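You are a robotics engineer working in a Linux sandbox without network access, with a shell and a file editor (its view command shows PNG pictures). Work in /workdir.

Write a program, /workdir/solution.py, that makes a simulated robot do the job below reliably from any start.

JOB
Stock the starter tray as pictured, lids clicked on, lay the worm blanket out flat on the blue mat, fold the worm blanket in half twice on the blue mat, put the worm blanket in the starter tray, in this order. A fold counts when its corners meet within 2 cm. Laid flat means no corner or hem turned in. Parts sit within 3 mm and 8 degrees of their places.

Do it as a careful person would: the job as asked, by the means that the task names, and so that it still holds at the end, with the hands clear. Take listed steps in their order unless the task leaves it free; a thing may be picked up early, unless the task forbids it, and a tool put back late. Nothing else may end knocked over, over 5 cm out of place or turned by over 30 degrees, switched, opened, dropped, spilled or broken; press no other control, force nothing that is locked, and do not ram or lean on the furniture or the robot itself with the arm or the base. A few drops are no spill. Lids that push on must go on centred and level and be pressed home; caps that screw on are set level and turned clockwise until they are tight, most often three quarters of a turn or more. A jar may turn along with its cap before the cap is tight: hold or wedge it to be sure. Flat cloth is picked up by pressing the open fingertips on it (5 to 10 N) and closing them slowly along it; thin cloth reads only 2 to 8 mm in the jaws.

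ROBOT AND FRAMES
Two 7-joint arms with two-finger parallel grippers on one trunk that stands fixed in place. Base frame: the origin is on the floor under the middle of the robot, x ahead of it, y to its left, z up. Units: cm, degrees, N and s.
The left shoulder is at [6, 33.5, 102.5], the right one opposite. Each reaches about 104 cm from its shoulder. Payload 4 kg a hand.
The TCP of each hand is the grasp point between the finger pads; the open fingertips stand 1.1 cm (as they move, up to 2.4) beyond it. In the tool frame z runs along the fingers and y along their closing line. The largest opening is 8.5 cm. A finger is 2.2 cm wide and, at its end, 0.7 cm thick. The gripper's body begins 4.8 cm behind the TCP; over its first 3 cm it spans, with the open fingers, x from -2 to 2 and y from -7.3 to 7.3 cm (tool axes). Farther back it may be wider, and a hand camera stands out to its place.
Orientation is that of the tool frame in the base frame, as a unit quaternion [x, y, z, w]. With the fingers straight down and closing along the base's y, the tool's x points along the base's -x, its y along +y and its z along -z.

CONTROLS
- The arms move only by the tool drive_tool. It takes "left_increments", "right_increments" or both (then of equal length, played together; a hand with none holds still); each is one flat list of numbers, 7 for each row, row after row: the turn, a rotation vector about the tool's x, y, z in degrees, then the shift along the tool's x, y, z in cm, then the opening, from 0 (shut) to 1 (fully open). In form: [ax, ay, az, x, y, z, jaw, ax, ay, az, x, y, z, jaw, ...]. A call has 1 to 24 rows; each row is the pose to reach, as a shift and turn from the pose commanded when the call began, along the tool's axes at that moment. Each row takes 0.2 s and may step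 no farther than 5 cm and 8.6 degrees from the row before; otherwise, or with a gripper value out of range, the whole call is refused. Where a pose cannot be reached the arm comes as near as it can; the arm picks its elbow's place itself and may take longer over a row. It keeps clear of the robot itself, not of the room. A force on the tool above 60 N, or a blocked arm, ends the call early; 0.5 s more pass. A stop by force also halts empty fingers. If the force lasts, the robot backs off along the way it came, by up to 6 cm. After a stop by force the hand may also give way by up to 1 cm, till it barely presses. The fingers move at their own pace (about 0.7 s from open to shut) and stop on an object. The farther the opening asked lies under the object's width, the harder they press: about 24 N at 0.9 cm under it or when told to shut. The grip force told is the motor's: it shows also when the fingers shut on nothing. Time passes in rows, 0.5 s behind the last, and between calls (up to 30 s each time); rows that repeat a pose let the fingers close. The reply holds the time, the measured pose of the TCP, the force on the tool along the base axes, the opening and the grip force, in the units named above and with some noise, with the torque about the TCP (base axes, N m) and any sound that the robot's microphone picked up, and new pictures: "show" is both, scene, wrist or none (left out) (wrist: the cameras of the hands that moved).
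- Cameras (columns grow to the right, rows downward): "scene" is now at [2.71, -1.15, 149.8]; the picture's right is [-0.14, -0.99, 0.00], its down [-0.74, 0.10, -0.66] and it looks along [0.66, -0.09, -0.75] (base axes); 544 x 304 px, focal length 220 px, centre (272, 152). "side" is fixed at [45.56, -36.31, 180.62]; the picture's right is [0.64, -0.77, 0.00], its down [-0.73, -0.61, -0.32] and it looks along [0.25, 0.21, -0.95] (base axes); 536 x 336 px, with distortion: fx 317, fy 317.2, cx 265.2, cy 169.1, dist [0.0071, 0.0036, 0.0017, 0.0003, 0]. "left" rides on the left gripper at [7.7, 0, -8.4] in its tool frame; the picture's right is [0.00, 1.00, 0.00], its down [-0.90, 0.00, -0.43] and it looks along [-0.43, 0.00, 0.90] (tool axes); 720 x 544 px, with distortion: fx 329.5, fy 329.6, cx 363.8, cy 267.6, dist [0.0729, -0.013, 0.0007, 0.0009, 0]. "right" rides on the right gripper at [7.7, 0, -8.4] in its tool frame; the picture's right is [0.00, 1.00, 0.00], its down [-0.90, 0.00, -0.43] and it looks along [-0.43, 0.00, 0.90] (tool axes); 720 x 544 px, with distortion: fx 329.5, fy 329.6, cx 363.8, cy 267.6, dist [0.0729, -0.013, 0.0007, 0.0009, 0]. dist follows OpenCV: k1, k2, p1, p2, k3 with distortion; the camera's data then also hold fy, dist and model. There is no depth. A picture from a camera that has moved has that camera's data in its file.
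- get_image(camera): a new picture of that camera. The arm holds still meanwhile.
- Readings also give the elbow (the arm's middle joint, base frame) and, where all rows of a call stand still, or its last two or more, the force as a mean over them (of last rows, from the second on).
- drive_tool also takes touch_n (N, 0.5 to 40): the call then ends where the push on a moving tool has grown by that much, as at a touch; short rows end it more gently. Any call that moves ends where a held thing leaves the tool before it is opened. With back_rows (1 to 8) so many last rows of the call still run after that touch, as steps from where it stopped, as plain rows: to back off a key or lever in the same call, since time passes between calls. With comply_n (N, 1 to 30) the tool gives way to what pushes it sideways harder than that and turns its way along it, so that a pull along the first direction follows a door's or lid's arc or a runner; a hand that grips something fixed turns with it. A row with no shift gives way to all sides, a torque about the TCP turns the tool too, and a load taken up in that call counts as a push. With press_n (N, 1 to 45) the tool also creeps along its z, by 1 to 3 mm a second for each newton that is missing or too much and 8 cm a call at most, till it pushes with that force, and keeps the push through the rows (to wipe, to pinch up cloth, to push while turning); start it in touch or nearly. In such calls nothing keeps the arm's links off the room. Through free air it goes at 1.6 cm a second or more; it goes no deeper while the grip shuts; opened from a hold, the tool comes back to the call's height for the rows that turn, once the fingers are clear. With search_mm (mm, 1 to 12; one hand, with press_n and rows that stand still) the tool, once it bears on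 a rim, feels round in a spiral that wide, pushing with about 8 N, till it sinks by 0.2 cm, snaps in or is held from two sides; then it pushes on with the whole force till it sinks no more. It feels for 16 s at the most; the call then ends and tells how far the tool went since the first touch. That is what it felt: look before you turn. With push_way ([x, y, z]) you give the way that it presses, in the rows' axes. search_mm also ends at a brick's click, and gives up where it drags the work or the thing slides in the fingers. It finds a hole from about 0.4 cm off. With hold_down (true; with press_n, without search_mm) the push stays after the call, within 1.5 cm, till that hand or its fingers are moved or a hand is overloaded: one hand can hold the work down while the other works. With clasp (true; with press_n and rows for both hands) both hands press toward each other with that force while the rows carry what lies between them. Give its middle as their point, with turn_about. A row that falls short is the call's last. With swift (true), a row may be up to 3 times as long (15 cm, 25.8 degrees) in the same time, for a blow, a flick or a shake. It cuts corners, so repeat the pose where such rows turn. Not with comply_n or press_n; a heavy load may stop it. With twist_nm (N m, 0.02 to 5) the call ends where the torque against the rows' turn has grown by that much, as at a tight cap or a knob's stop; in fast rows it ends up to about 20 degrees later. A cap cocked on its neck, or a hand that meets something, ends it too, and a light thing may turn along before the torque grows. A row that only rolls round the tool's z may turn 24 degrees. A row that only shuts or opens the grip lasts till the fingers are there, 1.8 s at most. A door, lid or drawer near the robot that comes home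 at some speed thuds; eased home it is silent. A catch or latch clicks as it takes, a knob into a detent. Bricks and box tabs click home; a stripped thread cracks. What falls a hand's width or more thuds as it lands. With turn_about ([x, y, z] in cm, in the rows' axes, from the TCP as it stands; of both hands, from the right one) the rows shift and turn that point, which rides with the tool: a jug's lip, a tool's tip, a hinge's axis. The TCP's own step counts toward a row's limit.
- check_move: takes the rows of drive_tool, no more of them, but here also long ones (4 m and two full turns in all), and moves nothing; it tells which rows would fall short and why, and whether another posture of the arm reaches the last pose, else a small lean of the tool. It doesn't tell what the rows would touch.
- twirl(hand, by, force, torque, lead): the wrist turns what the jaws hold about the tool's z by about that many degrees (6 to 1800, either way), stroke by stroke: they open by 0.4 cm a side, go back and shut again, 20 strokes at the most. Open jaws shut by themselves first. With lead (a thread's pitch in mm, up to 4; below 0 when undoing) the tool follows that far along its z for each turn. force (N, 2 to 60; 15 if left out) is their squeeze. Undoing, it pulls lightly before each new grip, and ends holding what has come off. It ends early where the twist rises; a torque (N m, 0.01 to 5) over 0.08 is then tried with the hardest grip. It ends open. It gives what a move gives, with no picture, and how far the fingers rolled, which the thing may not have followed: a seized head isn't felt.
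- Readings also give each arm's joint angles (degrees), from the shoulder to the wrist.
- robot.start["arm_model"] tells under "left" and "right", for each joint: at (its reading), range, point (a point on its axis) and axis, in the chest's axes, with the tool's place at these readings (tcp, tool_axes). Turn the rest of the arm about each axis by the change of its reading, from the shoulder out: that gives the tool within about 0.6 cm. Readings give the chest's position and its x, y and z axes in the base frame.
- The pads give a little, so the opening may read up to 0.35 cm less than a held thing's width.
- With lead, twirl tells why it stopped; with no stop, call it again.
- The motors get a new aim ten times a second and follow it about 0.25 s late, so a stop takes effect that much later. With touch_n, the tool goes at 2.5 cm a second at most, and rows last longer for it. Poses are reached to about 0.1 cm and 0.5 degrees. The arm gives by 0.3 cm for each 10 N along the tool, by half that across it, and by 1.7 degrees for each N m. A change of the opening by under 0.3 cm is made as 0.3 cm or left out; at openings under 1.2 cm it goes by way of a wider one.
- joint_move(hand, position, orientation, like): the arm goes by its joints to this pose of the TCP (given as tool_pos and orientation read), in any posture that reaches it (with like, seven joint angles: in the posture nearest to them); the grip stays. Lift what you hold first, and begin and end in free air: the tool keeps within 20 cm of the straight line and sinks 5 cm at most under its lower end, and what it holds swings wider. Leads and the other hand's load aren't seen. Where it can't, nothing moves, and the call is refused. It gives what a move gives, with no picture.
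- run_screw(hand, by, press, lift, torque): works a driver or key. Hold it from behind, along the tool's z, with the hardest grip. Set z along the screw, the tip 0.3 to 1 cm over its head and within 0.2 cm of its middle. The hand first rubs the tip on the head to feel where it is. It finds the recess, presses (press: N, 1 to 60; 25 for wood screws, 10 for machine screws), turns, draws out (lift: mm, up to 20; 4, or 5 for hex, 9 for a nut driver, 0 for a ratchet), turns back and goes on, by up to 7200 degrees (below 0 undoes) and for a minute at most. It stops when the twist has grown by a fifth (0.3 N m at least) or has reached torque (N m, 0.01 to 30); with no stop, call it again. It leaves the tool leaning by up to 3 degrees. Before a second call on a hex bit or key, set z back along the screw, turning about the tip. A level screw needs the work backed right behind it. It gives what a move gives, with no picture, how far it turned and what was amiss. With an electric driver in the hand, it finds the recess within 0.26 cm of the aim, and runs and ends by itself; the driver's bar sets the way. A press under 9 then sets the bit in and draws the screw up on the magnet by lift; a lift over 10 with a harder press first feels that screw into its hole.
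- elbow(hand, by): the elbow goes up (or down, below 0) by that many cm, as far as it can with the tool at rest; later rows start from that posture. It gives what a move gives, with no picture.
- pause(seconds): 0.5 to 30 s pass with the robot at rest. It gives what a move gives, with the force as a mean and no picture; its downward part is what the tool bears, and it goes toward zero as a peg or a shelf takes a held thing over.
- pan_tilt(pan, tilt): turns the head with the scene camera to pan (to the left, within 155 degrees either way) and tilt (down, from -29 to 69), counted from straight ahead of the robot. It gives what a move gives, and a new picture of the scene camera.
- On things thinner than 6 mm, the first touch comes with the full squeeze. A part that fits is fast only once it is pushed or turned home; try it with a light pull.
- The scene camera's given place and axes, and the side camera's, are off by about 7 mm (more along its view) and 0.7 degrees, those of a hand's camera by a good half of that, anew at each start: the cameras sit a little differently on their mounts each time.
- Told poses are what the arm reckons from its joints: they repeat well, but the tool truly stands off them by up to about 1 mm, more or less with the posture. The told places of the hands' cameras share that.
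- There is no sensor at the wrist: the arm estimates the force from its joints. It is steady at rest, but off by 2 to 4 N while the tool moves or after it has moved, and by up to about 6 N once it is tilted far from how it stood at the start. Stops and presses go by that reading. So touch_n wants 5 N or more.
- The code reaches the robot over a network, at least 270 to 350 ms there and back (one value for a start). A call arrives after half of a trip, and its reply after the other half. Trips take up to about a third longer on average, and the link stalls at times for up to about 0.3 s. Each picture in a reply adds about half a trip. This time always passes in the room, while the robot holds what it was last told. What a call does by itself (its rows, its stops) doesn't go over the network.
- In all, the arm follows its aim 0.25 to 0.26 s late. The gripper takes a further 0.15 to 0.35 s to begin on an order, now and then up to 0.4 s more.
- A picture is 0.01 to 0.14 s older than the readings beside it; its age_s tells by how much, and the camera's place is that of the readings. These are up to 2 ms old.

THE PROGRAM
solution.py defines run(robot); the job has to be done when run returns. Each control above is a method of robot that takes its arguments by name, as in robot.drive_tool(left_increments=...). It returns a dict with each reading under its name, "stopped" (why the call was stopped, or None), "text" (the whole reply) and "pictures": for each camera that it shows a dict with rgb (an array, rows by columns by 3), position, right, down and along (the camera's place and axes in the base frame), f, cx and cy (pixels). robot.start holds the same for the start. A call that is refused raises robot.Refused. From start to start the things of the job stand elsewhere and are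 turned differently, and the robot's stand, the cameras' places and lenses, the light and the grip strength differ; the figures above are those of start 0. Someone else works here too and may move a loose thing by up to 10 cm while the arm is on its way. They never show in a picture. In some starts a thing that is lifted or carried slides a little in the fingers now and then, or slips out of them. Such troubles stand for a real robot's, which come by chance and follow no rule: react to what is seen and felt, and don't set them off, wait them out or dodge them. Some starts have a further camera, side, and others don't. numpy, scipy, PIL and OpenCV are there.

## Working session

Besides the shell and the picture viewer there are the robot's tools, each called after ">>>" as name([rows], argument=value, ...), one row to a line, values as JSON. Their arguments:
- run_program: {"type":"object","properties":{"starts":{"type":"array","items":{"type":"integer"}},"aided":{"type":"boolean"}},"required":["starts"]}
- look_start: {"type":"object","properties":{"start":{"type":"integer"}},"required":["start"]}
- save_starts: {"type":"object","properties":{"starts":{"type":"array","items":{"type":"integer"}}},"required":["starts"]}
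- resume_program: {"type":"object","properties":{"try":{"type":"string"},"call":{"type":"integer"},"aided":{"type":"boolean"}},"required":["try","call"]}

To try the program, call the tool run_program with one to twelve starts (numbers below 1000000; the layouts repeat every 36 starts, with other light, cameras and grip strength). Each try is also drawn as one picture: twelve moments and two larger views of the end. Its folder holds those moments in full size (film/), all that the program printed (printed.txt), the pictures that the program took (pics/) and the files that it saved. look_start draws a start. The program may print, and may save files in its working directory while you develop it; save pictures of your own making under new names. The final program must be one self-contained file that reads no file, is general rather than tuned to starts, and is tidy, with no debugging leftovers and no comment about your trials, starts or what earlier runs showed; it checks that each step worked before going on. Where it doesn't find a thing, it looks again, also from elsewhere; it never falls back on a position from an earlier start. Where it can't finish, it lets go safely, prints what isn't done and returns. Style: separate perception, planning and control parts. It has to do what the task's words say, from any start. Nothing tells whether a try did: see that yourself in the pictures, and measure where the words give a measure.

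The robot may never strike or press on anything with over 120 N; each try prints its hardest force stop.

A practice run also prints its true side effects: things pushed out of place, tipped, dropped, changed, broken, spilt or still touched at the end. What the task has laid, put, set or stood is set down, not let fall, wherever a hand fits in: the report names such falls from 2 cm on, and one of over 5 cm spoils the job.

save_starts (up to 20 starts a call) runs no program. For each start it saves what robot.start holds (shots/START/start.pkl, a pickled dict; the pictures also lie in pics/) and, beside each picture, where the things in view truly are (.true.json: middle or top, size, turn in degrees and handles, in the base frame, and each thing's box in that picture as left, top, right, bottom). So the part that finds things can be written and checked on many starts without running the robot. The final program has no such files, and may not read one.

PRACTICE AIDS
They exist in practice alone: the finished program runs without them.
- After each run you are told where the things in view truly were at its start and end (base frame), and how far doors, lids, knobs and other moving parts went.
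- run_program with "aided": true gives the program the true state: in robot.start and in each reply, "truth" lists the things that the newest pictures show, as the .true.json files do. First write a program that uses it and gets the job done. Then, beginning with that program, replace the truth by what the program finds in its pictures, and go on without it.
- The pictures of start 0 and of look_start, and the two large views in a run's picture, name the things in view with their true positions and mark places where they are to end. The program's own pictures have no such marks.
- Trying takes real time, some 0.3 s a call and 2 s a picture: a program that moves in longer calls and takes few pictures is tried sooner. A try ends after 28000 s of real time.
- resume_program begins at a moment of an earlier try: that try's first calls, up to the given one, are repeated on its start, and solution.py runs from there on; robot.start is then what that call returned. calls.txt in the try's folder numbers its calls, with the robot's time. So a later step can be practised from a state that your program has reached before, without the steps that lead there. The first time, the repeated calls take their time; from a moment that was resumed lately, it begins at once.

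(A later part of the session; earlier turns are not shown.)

View /workdir/v/a.png

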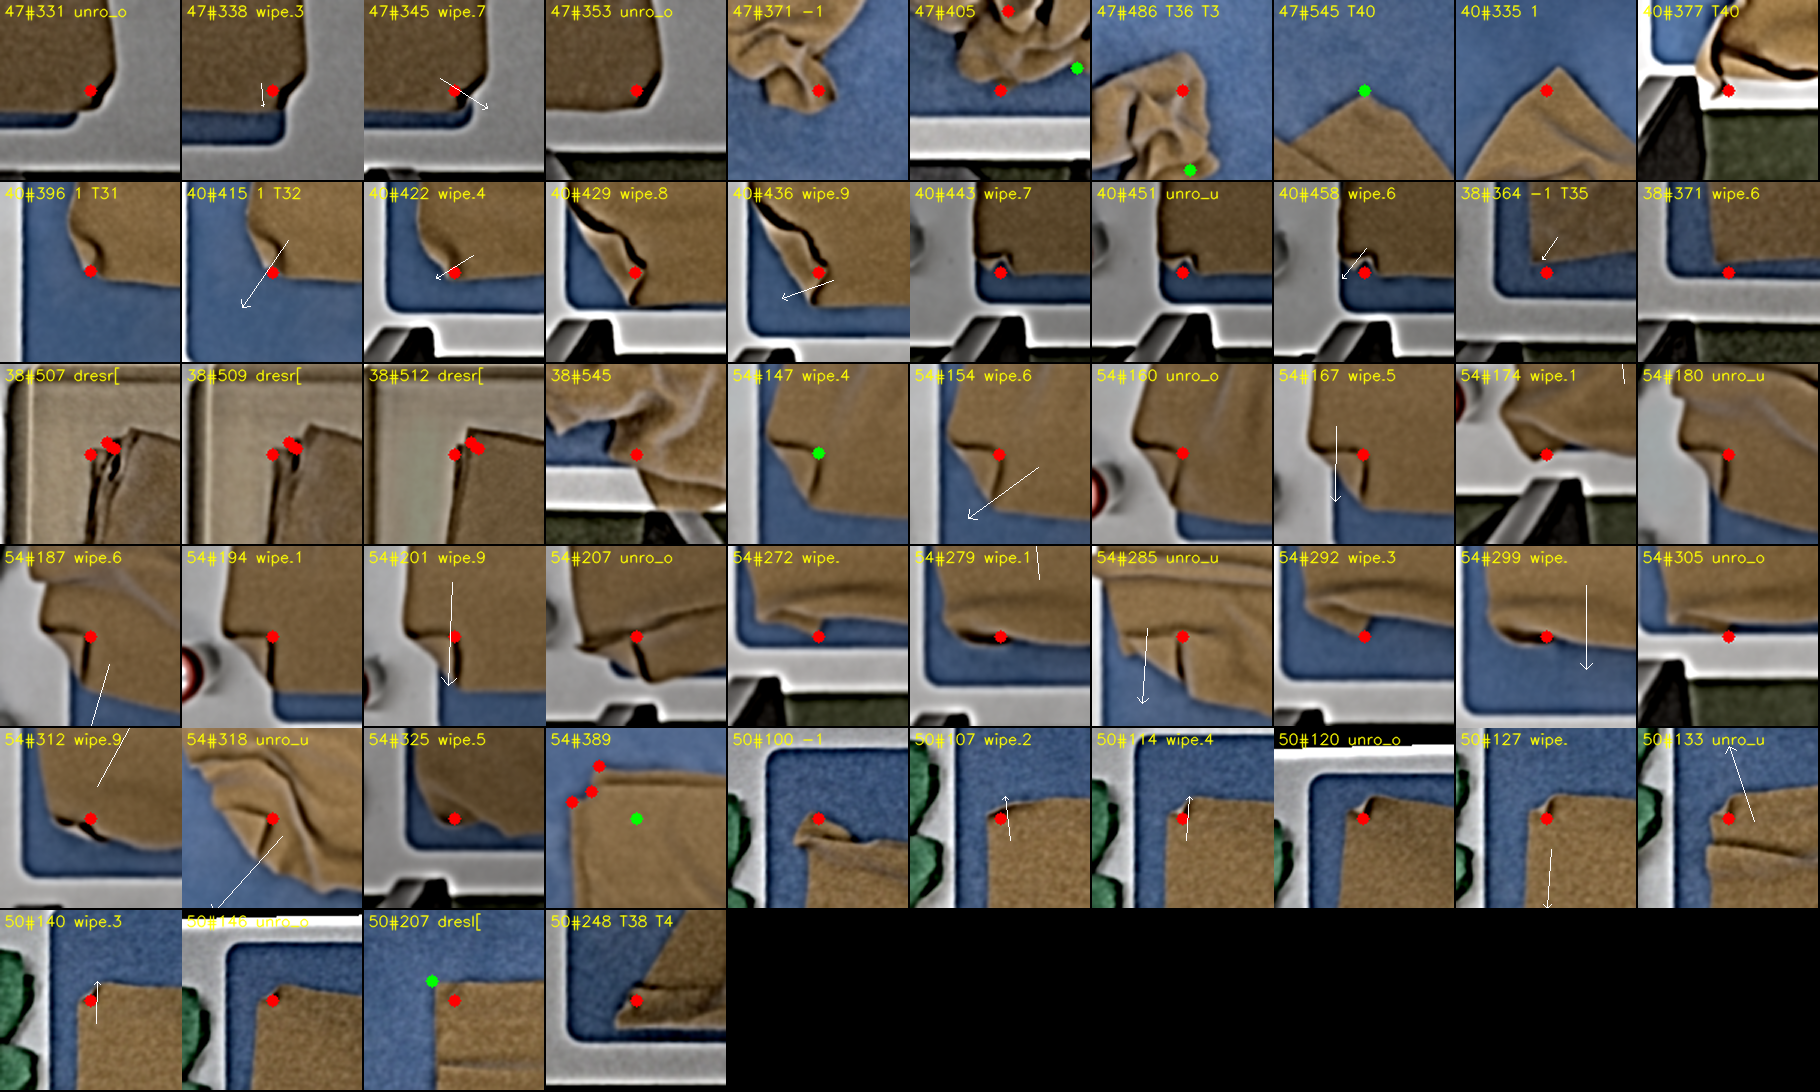

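```bash
cd /workdir; wc -l src/*.py; cat src/00_head.py src/10_camera.py src/30_cloth.py
```

```text
   72 src/00_head.py
   86 src/10_camera.py
  204 src/20_parts.py
  374 src/30_cloth.py
   97 src/40_plan.py
  319 src/45_plan_cloth.py
  131 src/50_control.py
  234 src/60_stock.py
  419 src/70_blanket.py
   18 src/90_run.py
 1954 total
"""Stock the starter tray, then lay out, fold twice and pack the worm blanket.

Parts of this file: geometry, perception (pictures in, places out), planning (places in,
poses out), control (poses in, robot calls out) and the job's steps.
Units are cm, degrees and N; places are in the robot's base frame.
"""
from dataclasses import dataclass, replace
from itertools import combinations, permutations, product

import cv2
import numpy as np
from scipy.ndimage import binary_fill_holes, distance_transform_edt, map_coordinates
from scipy.optimize import least_squares
from scipy.spatial import ConvexHull
from scipy.spatial.transform import Rotation

# ======================================================================== geometry

UP = np.array([0.0, 0.0, 1.0])
HANDS = ("left", "right")
SIDE = {"left": 1, "right": -1}
OTHER = {"left": "right", "right": "left"}


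def unit(v):
    v = np.asarray(v, float)
    return v / np.maximum(np.linalg.norm(v, axis=-1, keepdims=True), 1e-9)


def dist(a, b):
    return np.linalg.norm(np.asarray(a, float) - np.asarray(b, float), axis=-1)


def heading(v):
    return np.degrees(np.arctan2(v[1], v[0]))


def way(angle):
    return np.array([np.cos(np.radians(angle)), np.sin(np.radians(angle))])


def wrap(angle, period=360):
    return (angle + period / 2) % period - period / 2


def square(v):
    """v turned a quarter to the left."""
    return np.array([-v[1], v[0]])


def cross2(a, b):
    return a[..., 0] * b[..., 1] - a[..., 1] * b[..., 0]


def xyz(p, z):
    """The point, or the points, p at height z."""
    p = np.asarray(p, float)
    return np.concatenate([p[..., :2], np.full(p.shape[:-1] + (1,), z, float)], axis=-1)


def turn(axis, angle):
    return Rotation.from_rotvec(np.radians(angle) * unit(axis)).as_matrix()


def ramp(x, low, high):
    """0 at low, 1 at high, linear in between."""
    return np.clip((x - low) / (high - low), 0, 1)


def grid(xs, ys):
    return np.stack(np.meshgrid(xs, ys, indexing="ij"), axis=-1)

# ======================================================================== perception: pictures

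# Hue window and least saturation of each paint, in a picture balanced on the white table.
PAINTS = {"red": (-18, 16, 0.40), "yellow": (39, 70, 0.48), "green": (95, 170, 0.25),
          "blue": (195, 235, 0.25), "brown": (5, 36, 0.38)}


class View:
    """One picture with the camera that took it."""

    def __init__(self, picture, mount=None, cast=None):
        self.raw = np.asarray(picture["rgb"], np.float32)
        self.told_place = np.array(picture["position"], float)
        self.told_axes = np.array([picture[k] for k in ("right", "down", "along")], float).T
        self.focal = np.array([picture["f"], picture.get("fy", picture["f"])])
        self.centre = np.array([picture["cx"], picture["cy"]])
        self.lens = np.array(picture.get("dist", np.zeros(5)), float)
        self.remount(np.zeros(6) if mount is None else mount)
        unclipped = self.raw[self.raw.max(axis=2) < 252]
        least = unclipped.min(axis=1)
        low, high = np.percentile(least, [94, 99])
        white = np.median(unclipped[(least >= low) & (least <= high)], axis=0)
        self.cast = white / white.mean() if cast is None else cast
        self.rgb = cv2.GaussianBlur(self.raw / (self.cast * white.mean()).astype(np.float32), (0, 0), 0.7)
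        self.hsv = cv2.cvtColor(self.rgb, cv2.COLOR_RGB2HSV)
        self.grey = np.log(self.rgb.mean(axis=-1) + 0.01)
        self._paints = {}

    def remount(self, mount):
        """Apply the camera's true seat: a shift (cm) and a turn (degrees) in its own axes."""
        self.place = self.told_place + self.told_axes @ mount[:3]
        self.axes = self.told_axes @ Rotation.from_rotvec(np.radians(mount[3:])).as_matrix()

    def project(self, points):
        q = (np.asarray(points, float) - self.place) @ self.axes
        depth = np.maximum(q[..., 2], 0.1)
        x, y = q[..., 0] / depth, q[..., 1] / depth
        r = np.minimum(x * x + y * y, 3)
        k1, k2, p1, p2, k3 = self.lens
        gain = 1 + r * (k1 + r * (k2 + r * k3))
        bent = np.stack([x * gain + 2 * p1 * x * y + p2 * (r + 2 * x * x),
                         y * gain + p1 * (r + 2 * y * y) + 2 * p2 * x * y], axis=-1)
        return bent * self.focal + self.centre

    def sample(self, image, uv):
        """The image at the pixel places uv; zero outside the picture."""
        at = [uv[..., 1], uv[..., 0]]
        if image.ndim == 2:
            return map_coordinates(image, at, order=1)
        return np.stack([map_coordinates(image[..., k], at, order=1) for k in range(3)], axis=-1)

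    def shows(self, uv, margin=3):
        size = np.array(self.raw.shape[1::-1])
        return ((uv >= margin) & (uv < size - margin)).all(axis=-1)

    def paint(self, name):
        """How much each pixel looks like that paint, from 0 to 1."""
        if name not in self._paints:
            hue, saturation, value = np.moveaxis(self.hsv, -1, 0)
            if name == "white":
                like = ramp(saturation, 0.36, 0.22)
            else:
                low, high, least = PAINTS[name]
                off = np.abs(wrap(hue - (low + high) / 2)) - (high - low) / 2
                like = ramp(off, 3, -3) * ramp(saturation, least - 0.06, least + 0.06) * ramp(value, 0.06, 0.12)
            self._paints[name] = like.astype(np.float32)
        return self._paints[name]

    def contrast(self, uv, normal, reach=1.2):
        """Colour difference across the pixel places uv, along their normals."""
        a, b = (np.sqrt(self.sample(self.rgb, uv + s * reach * normal) + 0.02) for s in (1, -1))
        return dist(a, b) * self.shows(uv)

    def edges(self, uv, normal, span):
        """The sharpest colour step within span pixels of each place; also its strength."""
        steps = np.arange(-span, span + 0.01, 0.2)
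        line = uv[:, None] + normal[:, None] * steps[:, None]
        a, b = (self.sample(self.rgb, line + s * 0.7 * normal[:, None]) for s in (1, -1))
        slope = dist(a, b)
        peak = np.zeros_like(slope, bool)
        peak[:, 1:-1] = (slope[:, 1:-1] >= slope[:, :-2]) & (slope[:, 1:-1] > slope[:, 2:])
        merit = slope * peak * np.exp(-0.5 * (steps / (0.6 * span)) ** 2)
        best = merit.argmax(axis=1)
        rows = np.arange(len(uv))
        return line[rows, best], (slope * peak)[rows, best] * self.shows(uv, span + 2)

# ======================================================================== perception: mat and blanket

CELL = 0.1                  # of the charts, which show the table from straight above
MAT_THICK = 0.2
LONG, SHORT = 37.2, 27.2    # the blanket's hems
FLAT, HALVED, QUARTERED = (SHORT, LONG), (27.3, 18.5), (13.9, 18.5)     # its depth and width, step by step


@dataclass
class Mat:
    centre: np.ndarray
    half: np.ndarray        # half its depth and half its width
    angle: float
    z: float

    @property
    def axes(self):
        return np.array([way(self.angle), square(way(self.angle))])

    def at(self, ahead, left):
        return self.centre + np.array([ahead, left]) @ self.axes

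    def local(self, p):
        """How far ahead of the middle and to the left of it p lies."""
        return (p[..., :2] - self.centre) @ self.axes.T

    def margin(self, p):
        """How far inside the mat's border p lies."""
        return (self.half - np.abs(self.local(p))).min(axis=-1)

    def border(self):
        """Points along the straight parts of the border, and the outward ways there."""
        runs = np.linspace(-0.88, 0.88, 30)
        sides = [(s, t, s, 0) for s in (1, -1) for t in runs] + [(t, s, 0, s) for s in (1, -1) for t in runs]
        sides = np.array(sides)
        return xyz(self.centre + (sides[:, :2] * self.half) @ self.axes, self.z), xyz(sides[:, 2:] @ self.axes, 0)


def chart_places(low, high):
    return grid(np.arange(low[0], high[0], CELL), np.arange(low[1], high[1], CELL))


def patches(mask, places, thinnest=3):
    """Outlines of the patches of a chart, the largest first; thinnest is in cells."""
    mask = cv2.morphologyEx(mask.astype(np.uint8), cv2.MORPH_OPEN, np.ones((thinnest, thinnest)))
    contours = sorted(cv2.findContours(mask, cv2.RETR_EXTERNAL, cv2.CHAIN_APPROX_NONE)[0], key=cv2.contourArea)
    return [places[c[:, 0, 1], c[:, 0, 0]] for c in reversed(contours)]


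def area(polygon):
    """Positive for a polygon that runs counterclockwise."""
    return cross2(polygon, np.roll(polygon, -1, axis=0)).sum() / 2


def find_mat(view, z, region):
    places = chart_places(region[::2], region[1::2])
    blue = view.sample(view.paint("blue"), view.project(xyz(places, z))) > 0.5
    large = [patch for patch in patches(blue, places) if abs(area(patch)) > 60]
    if not large:
        return None
    centre, size, angle = cv2.minAreaRect(np.concatenate(large).astype(np.float32))
    if min(size) < SHORT or max(size) < LONG:
        return None
    size = size if abs(wrap(angle, 180)) <= 45 else size[::-1]
    return Mat(np.array(centre), np.array(size) / 2, wrap(angle, 90), z)


def seat_on_mat(mat, seated, unseated):
    """From the mat's border as a seated camera and another one see it: the exact mat, and the other's seat."""
    def unpack(x):
        for view in unseated:
            view.remount(x[:6])
        return Mat(x[6:8], x[8:10], x[10], mat.z)

    def marks_of(view, points, outward, span):
        uv = view.project(points)
        normals = unit(view.project(points + 0.1 * outward) - uv)
        pixels, strength = view.edges(uv, normals, span)
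        inside, outside = (pixels + s * 3 * normals for s in (-1, 1))
        good = ((strength > 0.04) & (view.sample(view.paint("blue"), inside) > 0.5)
                & (view.sample(view.paint("white"), outside) > 0.5) & (view.sample(view.hsv[..., 2], outside) > 0.45))
        return view, good, pixels[good], normals[good]

    def residuals(x):
        points = unpack(x).border()[0]
        return np.concatenate([((view.project(points[good]) - pixels) * normals).sum(axis=-1)
                               for view, good, pixels, normals in marks] + [2 * x[:6]])

    x = np.r_[np.zeros(6), mat.centre, mat.half, mat.angle]
    for span in (12, 4):
        marks = [marks_of(view, *unpack(x).border(), span) for view in seated + unseated]
        fit = least_squares(residuals, x, loss="soft_l1", f_scale=0.5)
        x = fit.x
    if min(good.sum() for _, good, _, _ in marks) < 25 or np.median(np.abs(fit.fun)) > 0.6:
        return None
    return unpack(x), x[:6]


def warmth(view, places, z):
    """How much redder than blue the picture is at these places; greenish things count as cold."""
    red, green, blue = np.moveaxis(view.sample(view.rgb, view.project(xyz(places, z))) + 0.01, -1, 0)
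    return cv2.GaussianBlur(np.log(red / blue), (0, 0), 0.8) * (red > 0.98 * green)


class BlanketFinder:
    """Finds the blanket by its warm colour. The tray is of a like colour and is looked into apart."""

    def __init__(self, mat, rings):
        self.mat = mat
        self.rings = rings

    def chart(self, view, places):
        """At which of the places the blanket lies; the blue mat allows a lower threshold."""
        z = self.mat.z + 0.3
        foot = tray_corners(self.rings)
        rim = xyz(foot, z + TRAY_WALL) - view.place
        hidden = ConvexHull(np.concatenate([foot, (view.place + rim * (z - view.place[2]) / rim[:, 2:])[:, :2]]))
        clear = (places @ hidden.equations[:, :2].T + hidden.equations[:, 2] > 0.5).any(axis=-1)
        return clear & (warmth(view, places, z) > np.where(self.mat.margin(places) > 0.3, 0.14, 0.3))

    def outline(self, view):
        """The outline on and about the mat, or None."""
        mat = self.mat
        places = chart_places(mat.centre - mat.half - (3, 12), mat.centre + mat.half + (3, 8))
        found = patches(self.chart(view, places), places)
        return Outline(found[0], view, mat.z + 0.3) if found and abs(area(found[0])) > 40 else None

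    def packet(self, view):
        """The outline in the tray's big bay, or None."""
        middle, along, inward = tray_frame(self.rings)
        places = middle + chart_places((-9.8, 4.0), (9.8, 28.8)) @ [along, inward]
        warm = np.clip(200 * warmth(view, places, self.mat.z + 0.8), 0, 255).astype(np.uint8)
        mask = cv2.threshold(warm, 0, 1, cv2.THRESH_OTSU)[1] > 0
        found = patches(binary_fill_holes(mask), places, 15)
        distinct = found and not mask.all() and np.median(warm[mask]) - np.median(warm[~mask]) > 45
        return Outline(found[0], view, self.mat.z + 0.8) if distinct and abs(area(found[0])) > 60 else None

    def edge(self, view, place, inward):
        """Where the edge near place really is, looking along inward; None if there is none."""
        depths = np.arange(2.5, -2.5, -0.02)
        lines = place + grid(depths, np.linspace(-1, 1, 21)) @ [inward, square(inward)]
        end = int(np.median(self.chart(view, lines).argmin(axis=0)))
        return place + depths[end] * inward if end else None

    def tip(self, view, place, inward):
        """The outermost point near place, or else the edge there; None if there is neither."""
        places = chart_places(place - 4, place + 4)
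        for ring in patches(self.chart(view, places), places)[:1]:
            out = (place - ring) @ inward - 0.25 * np.abs(cross2(ring - place, inward))
            tip = ring[out > out.max() - 0.2].mean(axis=0) - 0.1 * inward
            if dist(tip, place) < 2.2:
                return tip
        return self.edge(view, place, inward)

    def corner(self, view, place, inward, sideways):
        """Where the two edges near place really meet, looking along inward and sideways; None if they don't."""
        first, second = self.edge(view, place + 2.2 * sideways, inward), self.edge(view, place + 2 * inward, sideways)
        if first is None or second is None:
            return None
        return place + (first - place) @ inward * inward + (second - place) @ sideways * sideways

    def breadth(self, view, place, inward):
        """From end to end along the edge at place, a little inside it."""
        runs = np.arange(5, 17, CELL)
        lines = [place + grid(np.arange(2.5, 4, CELL), side * runs) @ [inward, square(inward)] for side in (1, -1)]
        return sum(runs[np.argmin(self.chart(view, line).mean(axis=0) > 0.5)] for line in lines)


@dataclass
class Corner:
    place: np.ndarray
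    inward: np.ndarray      # halfway between its two edges
    flaw: float             # 0 for a sharp right angle with straight edges
    index: int              # along the outline


class Outline:
    """The blanket from above, as a view shows it at height z: points running counterclockwise, one CELL apart."""

    def __init__(self, contour, view, z):
        self.view, self.z = view, z
        ring = cv2.approxPolyDP(contour.astype(np.float32), 0.9 * CELL, True)[:, 0].astype(float)
        ring = ring if area(ring) > 0 else ring[::-1]
        ring = np.concatenate([ring, ring[:1]])
        run = np.r_[0, np.cumsum(dist(ring[1:], ring[:-1]))]
        steps = np.arange(0, run[-1], CELL)
        self.points = np.stack([np.interp(steps, run, ring[:, k]) for k in (0, 1)], axis=-1)
        self.centre = self.points.mean(axis=0)
        self.cover = area(self.points) / (LONG * SHORT)
        self._origin = self.points.min(axis=0) - 1
        cells = np.round((self.points - self._origin) / CELL).astype(np.int32)
        filled = cv2.fillPoly(np.zeros(cells.max(axis=0) + 10, np.uint8), [cells[:, ::-1].copy()], 1)
        self._depths = CELL * (distance_transform_edt(filled) - distance_transform_edt(1 - filled) - 0.5)

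    def stretch(self, start, stop):
        """The points from one index to another, counterclockwise."""
        count = len(self.points)
        return self.points[np.arange(start, start + (stop - start) % count + 1) % count]

    def corner(self, index):
        place = self.points[index]
        edges, feet, wobble = [], [], 0
        for part in (self.stretch(index + 8, index + 55), self.stretch(index - 55, index - 8)):
            foot = part.mean(axis=0)
            edge = np.linalg.svd(part - foot, full_matrices=False)[2][0]
            edges.append(edge * np.sign(edge @ (foot - place)))
            feet.append(foot)
            wobble = max(wobble, np.abs(cross2(part - foot, edge)).max())
        inward = unit(square(edges[0]) - square(edges[1]) + edges[0] + edges[1])
        blunt = max(cross2(edges[0], place - feet[0]), 0) + max(cross2(place - feet[1], edges[1]), 0)
        angle = (heading(edges[1]) - heading(edges[0])) % 360
        return Corner(place, inward, abs(angle - 90) / 15 + wobble / 0.25 + blunt / 0.3, index)

    def corners(self):
        """All that sticks out at less than 130 degrees, in order along the outline."""
        back, on = (np.roll(self.points, k, axis=0) - self.points for k in (25, -25))
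        angles = np.degrees(np.arctan2(cross2(on, back), (on * back).sum(axis=-1))) % 360
        kept = []
        for index in np.argsort(angles):
            if angles[index] < 130 and all(dist(self.points[index], self.points[k]) > 3 for k in kept):
                kept.append(index)
        return [self.corner(index) for index in sorted(kept)]

    def outermost(self, angle):
        return self.corner((self.points @ way(angle)).argmax())

    def ends(self):
        """The two points that lie farthest apart, the left one first."""
        hull = ConvexHull(self.points).vertices
        pair = max(combinations(hull, 2), key=lambda pair: dist(*self.points[list(pair)]))
        ends = [replace(self.corner(index), inward=unit(self.centre - self.points[index])) for index in pair]
        return sorted(ends, key=lambda end: -end.place[1])

    def depth(self, places):
        """How far inside the outline the places lie."""
        cells = ((places - self._origin) / CELL).reshape(-1, 2)
        return map_coordinates(self._depths, cells.T, order=1, mode="nearest").reshape(np.shape(places)[:-1])

    def inside(self):
        """Places well inside the outline."""
        places = chart_places(self.points.min(axis=0), self.points.max(axis=0))[::15, ::15].reshape(-1, 2)
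        return places[self.depth(places) > 1.5]

    def shade(self, places):
        return self.view.sample(self.view.grey, self.view.project(xyz(places, self.z)))

    def shade_lines(self, band, border):
        """For each line along a band of places: how much darker it is than either neighbour, on the blanket."""
        shade, inside = self.shade(band), self.depth(band[:, 3:-3]) > border
        return np.array([((beside - shade[:, 3:-3]) * inside).mean(axis=0) for beside in (shade[:, :-6], shade[:, 6:])])

    def shadowed(self, place):
        """Whether something that is turned over casts a shadow on the blanket near place."""
        places = chart_places(place - 1.8, place + 1.8)
        shade = self.shade(places)[self.depth(places) > 0.2]
        return np.percentile(shade, 1) < np.median(shade) - 0.2

    def setback(self, corner, along, inward):
        """How far inside a corner the upper layer's hem passes, by the shadow that it casts along a side."""
        depths = np.arange(-1, 4.5, 0.08)
        band = grid(np.arange(1, 9, CELL), depths)
        bands = [corner + band @ [along + slope * inward, inward] for slope in np.arange(-0.16, 0.17, 0.02)]
        inner = np.array([self.shade_lines(band, 0.6).mean(axis=0) for band in bands])
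        outer = np.array([self.shade_lines(band, 0.22).min(axis=0) for band in bands])
        darkness, grain = np.maximum(inner, outer).max(axis=0), np.median(np.abs(inner[:, len(depths) // 2:]))
        return max(depths[3 + darkness.argmax()] + 0.25, 0) if darkness.max() > 0.008 + 3 * grain else 0.0

    def seam(self, peak, toward):
        """How sharp a line runs over the blanket, some way from a corner and about toward another."""
        band = grid(np.arange(9, 18, CELL), np.arange(-2.2, 2.2, 0.08))
        return max(np.abs(self.shade_lines(peak + band @ [along, square(along)], 0.65).mean(axis=0)).max()
                   for along in way(heading(toward - peak) + np.arange(-20, 20.1, 1.0)).T)

    def long_chords(self):
        return [(a, b) for a, b in permutations(self.corners(), 2) if LONG - 8 < dist(a.place, b.place) < LONG + 2]

    def outer_hems(self):
        """Long hems along the outline, as (corner, corner, doubt)."""
        return [(a, b, self.bulge(a, b)) for a, b in self.long_chords() if self.bulge(a, b) < 4.5]

    def has_whole_hem(self):
        return any(dist(a.place, b.place) + bulge > LONG - 1.9 and max(a.flaw, b.flaw) < 5
                   for a, b, bulge in self.outer_hems())

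    def upper_hems(self):
        """Of the blanket doubled along its diagonal: long hems that run over it, in the same form."""
        seams = [(a, b, self.seam(a.place, b.place)) for a, b in self.long_chords() if a.place[0] > b.place[0] + 7]
        return [(a, b, 0.3 / seam) for a, b, seam in seams if seam > 0.012]

    def bulge(self, a, b):
        """How far the outline strays from the straight line between two corners."""
        return np.abs(cross2(self.stretch(a.index, b.index) - a.place, unit(b.place - a.place))).max()


def stray(off):
    """The cost of points that lie by off outside a line; dents count little."""
    return np.where(off > 0, np.minimum(off, 1.5), np.minimum(-off, 0.35)).sum(axis=-1)


def straight_part(points, facing):
    """The line along which most of a side runs, as (outward way, its reach that way)."""
    ways = way(facing + np.arange(-15, 15.1, 0.25)).T
    reaches = ways @ points[::3].T
    lines = np.percentile(reaches, np.arange(35, 100, 5), axis=1)
    cost = stray(reaches - lines[..., None])
    best = np.unravel_index(cost.argmin(), cost.shape)
    return ways[best[1]], lines[best]


def meeting_points(lines):
    return np.array([np.linalg.solve(*map(np.array, zip(lines[k - 1], lines[k]))) for k in range(4)])


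class Sheet:
    """An outline taken as a rectangle that lies about square to the robot.

    Corners count counterclockwise from the far left one, and so do the sides that begin at them.
    """

    def __init__(self, outline):
        self.outline = outline
        self.angle = wrap(cv2.minAreaRect(outline.points.astype(np.float32))[2], 90)
        self.corners = [replace(outline.outermost(angle), inward=-way(angle))
                        for angle in self.angle + np.arange(45, 360, 90)]
        self.places = np.array([corner.place for corner in self.corners])
        self.sides = [outline.stretch(self.corners[k].index, self.corners[(k + 1) % 4].index) for k in range(4)]
        self.lines = [straight_part(side, self.angle + 90 * k + 90) for k, side in enumerate(self.sides)]
        self.outward = np.array([outward for outward, _ in self.lines])
        self.frame = meeting_points(self.lines)
        self.left, self.near, self.right, self.far = (self.frame + np.roll(self.frame, -1, axis=0)) / 2

    def lengths(self):
        return dist(self.frame, np.roll(self.frame, -1, axis=0))

    def unevenness(self, k):
        """How the shade varies inward from a side; a plain hem is even, a rolled one is not."""
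        side = self.sides[k][len(self.sides[k]) // 8:][:len(self.sides[k]) * 3 // 4 + 1]
        return self.outline.shade(side[:, None] - np.arange(0.4, 4, CELL)[:, None] * self.outward[k]).mean(axis=0).std()

    def whole_lines(self):
        """The sides of the whole flat blanket, set where they share most with the plain hems."""
        trust = 1 / (0.005 + np.array([self.unevenness(k) for k in range(4)]))

        def pair(k, outward):
            span = FLAT[1 - k]
            reaches = self.outline.centre @ outward + span / 2 + np.arange(-6, 6, CELL)[:, None]
            cost = np.average([stray(self.sides[k][::3] @ outward - reaches),
                               stray(reaches - span - self.sides[k + 2][::3] @ outward)], 0, trust[k::2])
            reach = reaches[cost.argmin(), 0]
            return cost.min(), (outward, reach), (-outward, span - reach)

        fits = [[pair(k, way(angle + 90 * k + 90)) for k in (0, 1)] for angle in self.angle + np.arange(-12, 12.1, 0.5)]
        across, ahead = min(fits, key=lambda fit: fit[0][0] + fit[1][0])
        return [across[1], ahead[1], across[2], ahead[2]]

    def notch(self, lines):
        """Where the outline falls short of these sides the most: (place on it, way from the sides to there)."""
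        points, notches = self.outline.points, []
        for corner, side, (outward, reach) in zip(meeting_points(lines), self.sides, lines):
            place = points[dist(points, corner).argmin()]
            notches.append((place, (place - corner) * (self.outline.depth(corner) < 0)))
            depths = np.maximum(reach - side @ outward, 1e-3)
            middle = int(np.average(np.arange(len(side)), weights=depths ** 4))
            notches.append((side[middle], -1.25 * depths[middle] * outward))
        return max(notches, key=lambda notch: np.linalg.norm(notch[1]))

    def slack(self, size):
        """By how much the frame differs from a rectangle of that depth and width."""
        return max(*np.abs(self.lengths() - np.tile(size, 2)), np.ptp(dist(self.frame[:2], self.frame[2:])) / 2)

    def misfit(self, size):
        """By how much the outline does."""
        return max(self.slack(size), *(np.abs((side - corner) @ outward).max()
                                       for side, corner, outward in zip(self.sides, self.frame, self.outward)))
```

```bash
cd /workdir; cat src/45_plan_cloth.py
```

```text
# ======================================================================== planning: the blanket

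TOE = np.array([-1.1, 0, TIP])      # the edge of the leaning fingertips that touches first, in tool axes
LEAN = 20                           # of the fingers, wherever the reach allows it
FLAT_AHEAD = -2.2                   # of the flat blanket's middle from the mat's
PRESS = 9                           # of the fingertips on the blanket
CAUGHT = 0.08                       # jaws that read more than this hold something
FIRM = (0.18, np.inf)               # what they read with a whole ridge of the blanket in them


def toe_axes(hand, toe, yaw, pitch, roll=0, level=True):
    """The tool axes nearest to yaw, pitch and roll that keep the toe in easy reach, and how far off they are.

    Roll points the fingers away from the robot. A level hand turns rather than rolls, so that both
    fingertips meet the mat; any other rolls rather than turns, so that what it holds is not twisted.
    """
    outward = wrap(radial(hand, toe) - yaw)
    give, tips = grid(np.arange(70), np.arange(66 - pitch)).reshape(-1, 2).T
    turns, rolls = max(abs(outward) - 100, 0) + give * level, give * (not level)
    angles = np.stack([yaw + np.sign(outward) * turns, np.sign(outward) * (roll + rolls), -pitch - tips], axis=-1)
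    axes = Rotation.from_euler("ZXY", angles, degrees=True).as_matrix() * [1, -1, -1]
    beyond = dist(toe - axes @ (TOE + WRIST_BACK * UP), SHOULDER[hand]) - EASY_REACH
    strain = np.sqrt(turns ** 2 + rolls ** 2 + 1.5 * tips ** 2) + 50 * np.maximum(beyond, 0)
    return axes[strain.argmin()], strain.min()


def toe_pose(hand, toe, yaw, pitch=LEAN, jaw=None, roll=0, level=True):
    """A hand that leans the other way is raised, so that the fingertips' front edge is at the toe's height."""
    axes = toe_axes(hand, toe, yaw, pitch, roll, level)[0]
    return toe - axes @ [TOE[0], 0, tip_length(jaw or 0)] + max(2 * TOE[0] * axes[2, 0], 0) * UP, axes, jaw


@dataclass
class Pinch:
    """The open fingertips are pressed on the blanket and closed, so that it rises between them."""
    hand: str
    kind: str               # what lies at place: "tip", "edge", "corner" or "middle" of the blanket
    place: np.ndarray
    inward: np.ndarray
    depth: float            # of the toe, from place along inward
    yaw: float
    pitch: float
    opening: float
    shift: float = -0.15    # of the hand along inward while the fingers close
    roll: float = 0.0
    aside: float = 0.0      # of the toe, to the left of inward
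    force: float = PRESS
    catch: tuple = (CAUGHT, np.inf)     # the thinnest and the thickest that will do

    @property
    def toe(self):
        return self.place + self.depth * self.inward + self.aside * square(self.inward)

    def pose(self, z):
        return toe_pose(self.hand, xyz(self.toe, z), self.yaw, self.pitch, self.opening, self.roll)


@dataclass
class Site:
    """Where the fingers may go down."""
    mat: Mat
    obstacles: list
    misses: list            # places where a pinch has failed

    def cost(self, pinch):
        """How awkward a pinch is; infinite where it would come near other things."""
        ahead, left = self.mat.local(pinch.toe)
        if abs(ahead + 1.2) > self.mat.half[0] or left > self.mat.half[1] + 0.5:
            return np.inf
        if clearance(*pinch.pose(self.mat.z), self.obstacles) < 0.2:
            return np.inf
        strain = toe_axes(pinch.hand, xyz(pinch.toe, self.mat.z), pinch.yaw, pinch.pitch)[1]
        return (strain / 25) ** 2 + 8 * sum(dist(pinch.place, place) < 2.5 for place in self.misses)

    def best(self, options):
        """Of (pinch, cost of its own) options the best pinch, or None, and its whole cost."""
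        costs = [self.cost(pinch) + cost for pinch, cost in options]
        return (options[np.argmin(costs)][0], min(costs)) if np.isfinite(costs).any() else (None, np.inf)


def corner_pinches(hand, corner, clean=False):
    """The two ways to take a corner: facing into it, and out of it.

    At a clean corner the fingers stand beside the edges and push them up. Elsewhere they stand on the
    blanket, which takes only the top layer.
    """
    yaw, where = heading(corner.inward), (hand, "tip", corner.place, corner.inward)
    if clean:
        return [Pinch(*where, -0.2, yaw, -15, 4.4), Pinch(*where, 1.9, yaw + 180, LEAN, 4.4)]
    return [Pinch(*where, 2.8, yaw, LEAN, 4.6), Pinch(*where, 3.2, yaw + 180, LEAN, 4.6)]


def middle_pinches(hand, outline, site, cost):
    """Options for taking the top layer alone, with the cost of each place. Each miss brings another force."""
    misses = len(site.misses)
    force, catch = (4.5, 2.5, 6.5)[misses % 3], (CAUGHT, 0.32 + 0.15 * max(misses - 3, 0))
    return [(Pinch(hand, "middle", place, way(yaw), 0, yaw, LEAN, 3.2, force=force, catch=catch), cost(place))
            for place in outline.inside() for yaw in [radial(hand, place)]]


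def plan_first_pinch(outline, site, by_end):
    """An end of a heap is most likely a corner. Layers that cling together part best from inside."""
    ends = [(pinch, 3 * rank + (hand != HANDS[rank])) for rank, end in enumerate(outline.ends())
            for hand in HANDS for pinch in corner_pinches(hand, end)]
    middles = middle_pinches("right", outline, site,
                             lambda place: 2 * abs(outline.depth(place) - 4.5) + (7 if by_end else -30))
    return site.best(ends + middles)[0]


def plan_unfolding_pinch(hand, sheet, site):
    """The folded blanket has a corner of its own on top at the far left."""
    inside = sheet.corners[0].place + 6 * sheet.corners[0].inward
    return site.best(middle_pinches(hand, sheet.outline, site, lambda place: dist(place, inside)
                                    + 5 * max(3.2 - sheet.outline.depth(place), 0)))[0]


def plan_tail_pinch(hand, tail, site):
    return site.best([(pinch, 0) for pinch in corner_pinches(hand, tail)])[0]


def plan_hems(hems, outline, site, last_body):
    """Ways to take these hems, the most promising first, each as (pinches, body).

    body is 1 if the blanket lies on the robot's side of the hem, else -1. A hem that hung free when
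    the blanket was last spread is the cleaner one.
    """
    plans = []
    for a, b, doubt in hems:
        left, right = sorted((a, b), key=lambda corner: -corner.place @ way(80))
        body = int(np.sign(cross2(left.place - right.place, outline.centre - right.place)))
        best = {hand: site.best([(pinch, min(corner.flaw, 8) / 2)
                                 for pinch in corner_pinches(hand, corner, corner.flaw < 5)])
                for hand, corner in zip(HANDS, (left, right))}
        cost = sum(cost for _, cost in best.values()) + doubt + max(LONG - dist(a.place, b.place), 0) / 2
        if abs(wrap(heading(left.place - right.place) - 80)) < 65 and cost < 45:
            plans.append((cost + 7 * (body == last_body), {hand: best[hand][0] for hand in HANDS}, body))
    return [plan[1:] for plan in sorted(plans, key=lambda plan: plan[0])]


@dataclass
class Stroke:
    """The shut fingertips are pressed on the blanket and moved; its top layer goes with them."""
    place: np.ndarray
    shift: np.ndarray


def plan_wipe(sheet, mat, last_pair):
    """The far or the near pair of corners, and strokes that draw it out a little beyond its place on the mat."""
    ahead = way((mat.angle + sheet.angle) / 2)
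    middle = mat.at(FLAT_AHEAD, mat.local(sheet.outline.centre)[1] / 2)
    signs = np.array([(1, 1), (-1, 1), (-1, -1), (1, -1)])
    axes = np.array([ahead, square(ahead)])
    needs = np.array([SHORT / 2 + 0.9, LONG / 2 + 0.8]) - (sheet.places - middle) @ axes.T * signs
    pair = max({(0, 3), (1, 2)} - {last_pair}, key=lambda pair: needs[pair, :].sum())
    shifts = np.clip(needs, (0.6, 0), (5, 7)) * signs @ axes
    return pair, {hand: Stroke(sheet.places[k] + 2.2 * sheet.corners[k].inward, shifts[k])
                  for hand, k in zip(HANDS, pair)}


def plan_unrolling(outline, place, dent, over):
    """A stroke for a dent in the outline: what is turned over is pushed out, what is turned under rolled out."""
    width, inward = min(np.linalg.norm(dent), 5), unit(dent)
    inside = unit(inward + unit(outline.centre - place))
    if over:
        return Stroke(place + (width + 0.9) * inside, -(1.5 * width + 1.3) * inward)
    return Stroke(place + (width + 1.4) * inside, (2 * width + 1.2) * inward)


def plan_dressing(sheet):
    """By how much the corners of the first fold miss each other at the worst, and the stroke that mends it.

    An upper layer that falls short shows its hem. Either way the sheet is too long from the crease.
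    """
    outline, lengths, out = sheet.outline, sheet.lengths(), -sheet.outward[2]
    spread = max(lengths[0] - HALVED[0], 0)
    sides = {0: 3, 1: 1}        # beside each open corner
    insets = {k: outline.setback(sheet.frame[k], -out, -sheet.outward[side]) for k, side in sides.items()}
    options = []
    for k, side in sides.items():
        corner, aside, excess = sheet.frame[k], sheet.outward[side], 2 * (lengths[side] - HALVED[1])
        short = min(outline.setback(corner, -aside, -out), max(excess, 0) + 0.8)
        inset = min(insets[k] if any(insets.values()) or spread < 1.2 or k == 0 else spread, spread + 0.5)
        pull = short * out + inset * aside
        options.append((np.linalg.norm(pull),
                        Stroke(corner - (short + 1.1) * out - (inset + 1.1) * aside, pull + 0.1 * unit(pull))))
        long = excess * (short < 0.3)
        options.append((long - 0.3, Stroke(corner - (lengths[side] - 3) * out - 2.5 * aside, -min(long, 2.5) * out)))
    return max(options, key=lambda option: option[0])


def plan_first_fold(sheet):
    """Pinches at the middles of the long hems. The half that is laid under takes up a little more."""
    ahead = unit(sheet.far - sheet.near)
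    far, near = (place + 0.35 * square(ahead) for place in (sheet.far, sheet.near))
    return {"left": Pinch("left", "edge", far, -ahead, 2.0, heading(ahead), 28, 4.0, catch=FIRM),
            "right": Pinch("right", "edge", near, ahead, 1.3, heading(ahead), 22, 4.0, catch=FIRM)}


def plan_second_fold(sheet):
    """Pinches at the middles of the open hems, on the left, and of the first crease.

    At the hems the fingers lean back, and their front edge comes down on the upper layer.
    """
    across = unit(sheet.left - sheet.right)
    left, right = (place - 0.25 * square(across) for place in (sheet.left, sheet.right))
    return {"left": Pinch("left", "edge", left, -across, 1.3, heading(-across), 24, 4.2, force=12, catch=FIRM) if PLAIN else
            Pinch("left", "edge", left, -across, -0.65, heading(-across), -12, 3.8, catch=FIRM),
            "right": Pinch("right", "edge", right, across, 1.3, heading(across), 28, 3.8, catch=FIRM)}


PLAIN = False


def plan_packet_pinches(sheet):
    """Pinches across the second crease at its two ends; the finger that stands on the packet stays put."""
    across = unit(sheet.frame[1] - sheet.frame[2])
    return {hand: Pinch(hand, "corner", corner, -square(across), 0.5, heading(-SIDE[hand] * across), 26, 3.6,
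                        shift=1.5, roll=roll, aside=-SIDE[hand] * inset, catch=(0.25, np.inf))
            for hand, corner, roll, inset in zip(HANDS, sheet.frame[1:3], (9, 14), (0.9, 1.4))}


def plan_strip(hand, mat, height):
    """Poses that hang the blanket from one hand, and paths that draw its lowest point out under the other."""
    def pose(left, up, yaw, pitch):
        return toe_pose(hand, xyz(mat.at(-9.5, SIDE[hand] * left - 4), mat.z + up), -SIDE[hand] * yaw, pitch)

    watching = xyz(mat.at(-16, -SIDE[hand] * 14 - 4), mat.z + 30), hand_axes(0, 15), FULL_OPEN
    return [pose(-18, height + 19, 50, 40)], {
        hand: [pose(-16, height + 12, 50, 40), pose(3, height + 4, 70, 32), pose(22.5, height, 85, 25)],
        OTHER[hand]: [(None, None, None)] * 2 + [watching]}


@dataclass
class Bar:
    """The two toes with the blanket between them. The angle is that of the way from the right toe to the left."""
    middle: np.ndarray
    angle: float
    span: float

    @classmethod
    def between(cls, toes):
        across = (toes["left"] - toes["right"])[:2]
        return cls((toes["left"] + toes["right"]) / 2, heading(across), np.linalg.norm(across))

    def toe(self, hand):
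        return self.middle + xyz(SIDE[hand] * self.span / 2 * way(self.angle), 0)

    def toward(self, other, share):
        return Bar(self.middle + share * (other.middle - self.middle),
                   self.angle + share * wrap(other.angle - self.angle), self.span + share * (other.span - self.span))


def bar_paths(bars, yaws, pitches):
    """Poses that take both toes from the first bar through the others; the yaws count from the bar's angle."""
    steps = [a.toward(b, share) for a, b in zip(bars, bars[1:])
             for count in [int(max(dist(a.toe(hand), b.toe(hand)) for hand in HANDS) // 12) + 1]
             for share in np.arange(1, count + 1) / count]
    return {hand: [toe_pose(hand, bar.toe(hand), bar.angle + yaws[hand], pitch, level=False) for bar in steps]
            for hand, pitch in zip(HANDS, pitches)}


@dataclass
class Laying:
    """The blanket is lifted till it hangs free, then lowered while the hands draw it out."""
    lifting: list           # bars
    end: Bar                # on the surface, under the last place of the toes
    back: np.ndarray        # the way that the blanket trails
    course: tuple           # (way still to go, height) of the toes
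    step: float
    pitches: tuple = (LEAN, LEAN)

    @property
    def lowering(self):
        return [replace(self.end, middle=self.end.middle + xyz(ahead * self.back, up)) for ahead, up in self.course]


def plan_doubling(mat, held):
    """From the diagonal: lay the blanket down doubled, with the other two corners ahead."""
    return Laying([], Bar(xyz(mat.at(-15, -3.5), mat.z), mat.angle + 90, held.span), way(mat.angle),
                  ((25, 27), (25, 22), (5, 5), (0, 1.5)), 2.4)


def plan_spreading(mat, held, body, pitches):
    """From a long hem: lay the blanket out."""
    def bar(ahead, up):
        return Bar(xyz(mat.at(FLAT_AHEAD + ahead, 0), mat.z + up), mat.angle + 90, held.span)

    run = 30.5 if body > 0 else 29.0
    return Laying([bar(0, SHORT + 2.4)], bar(body * (SHORT / 2 - 0.2), 0), -body * way(mat.angle),
                  ((run, SHORT + 2.4), (run, SHORT - 1.5), (4, 3.5), (0.5, 0.7), (0, 0.6)), 2.4, pitches)


def plan_first_laying(mat, held):
    """From the middle line: lay the two halves down together, the crease on the right."""
    top = Bar(xyz(held.middle, mat.z + 18.8), held.angle, held.span + 0.2)
    return Laying([top], Bar(xyz(mat.at(-2.7, -12), mat.z), mat.angle, top.span), way(mat.angle + 90),
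                  ((21.3, 18.8), (21.3, 17.2), (15.3, 14.1), (3, 2.2), (0, 0.9)), 1.8)


def plan_second_laying(mat, held):
    """From the middle line of the folded blanket: lay it down with the new crease toward the robot."""
    top = Bar(xyz(held.middle, mat.z + 13.9), held.angle, held.span + 0.2)
    end = Bar(xyz(mat.at(-11.5, mat.local(held.middle)[1]), mat.z), mat.angle + 90, top.span)
    return Laying([top], end, way(mat.angle),
                  ((20.4, 13.9), (20.4, 12.3), (17.4, 10.9), (8.4, 8.9), (2.5, 2.2), (0, 0.9)), 1.5, (28, 28))


def plan_packing(rings, held):
    """Carry the packet over the tray's wall and lay it down in the middle of the big bay."""
    middle, along, inward = tray_frame(rings)
    floor = min(ring[2] for ring in rings.values())

    def bar(place, up):
        return Bar(xyz(place, floor + up), heading(inward), held.span + 0.2)

    lifting = [bar(held.middle[:2] + 4 * along, 16), bar(middle + 32 * inward - 4 * along, 16)]
    return Laying(lifting, bar(middle + 16.5 * inward - 5.8 * along, 0), along,
                  ((13.7, 16), (13.7, 12.1), (10.7, 10.7), (6.7, 8.7), (2.5, 2.2), (0, 1.0)), 1.5, (28, 18))
```

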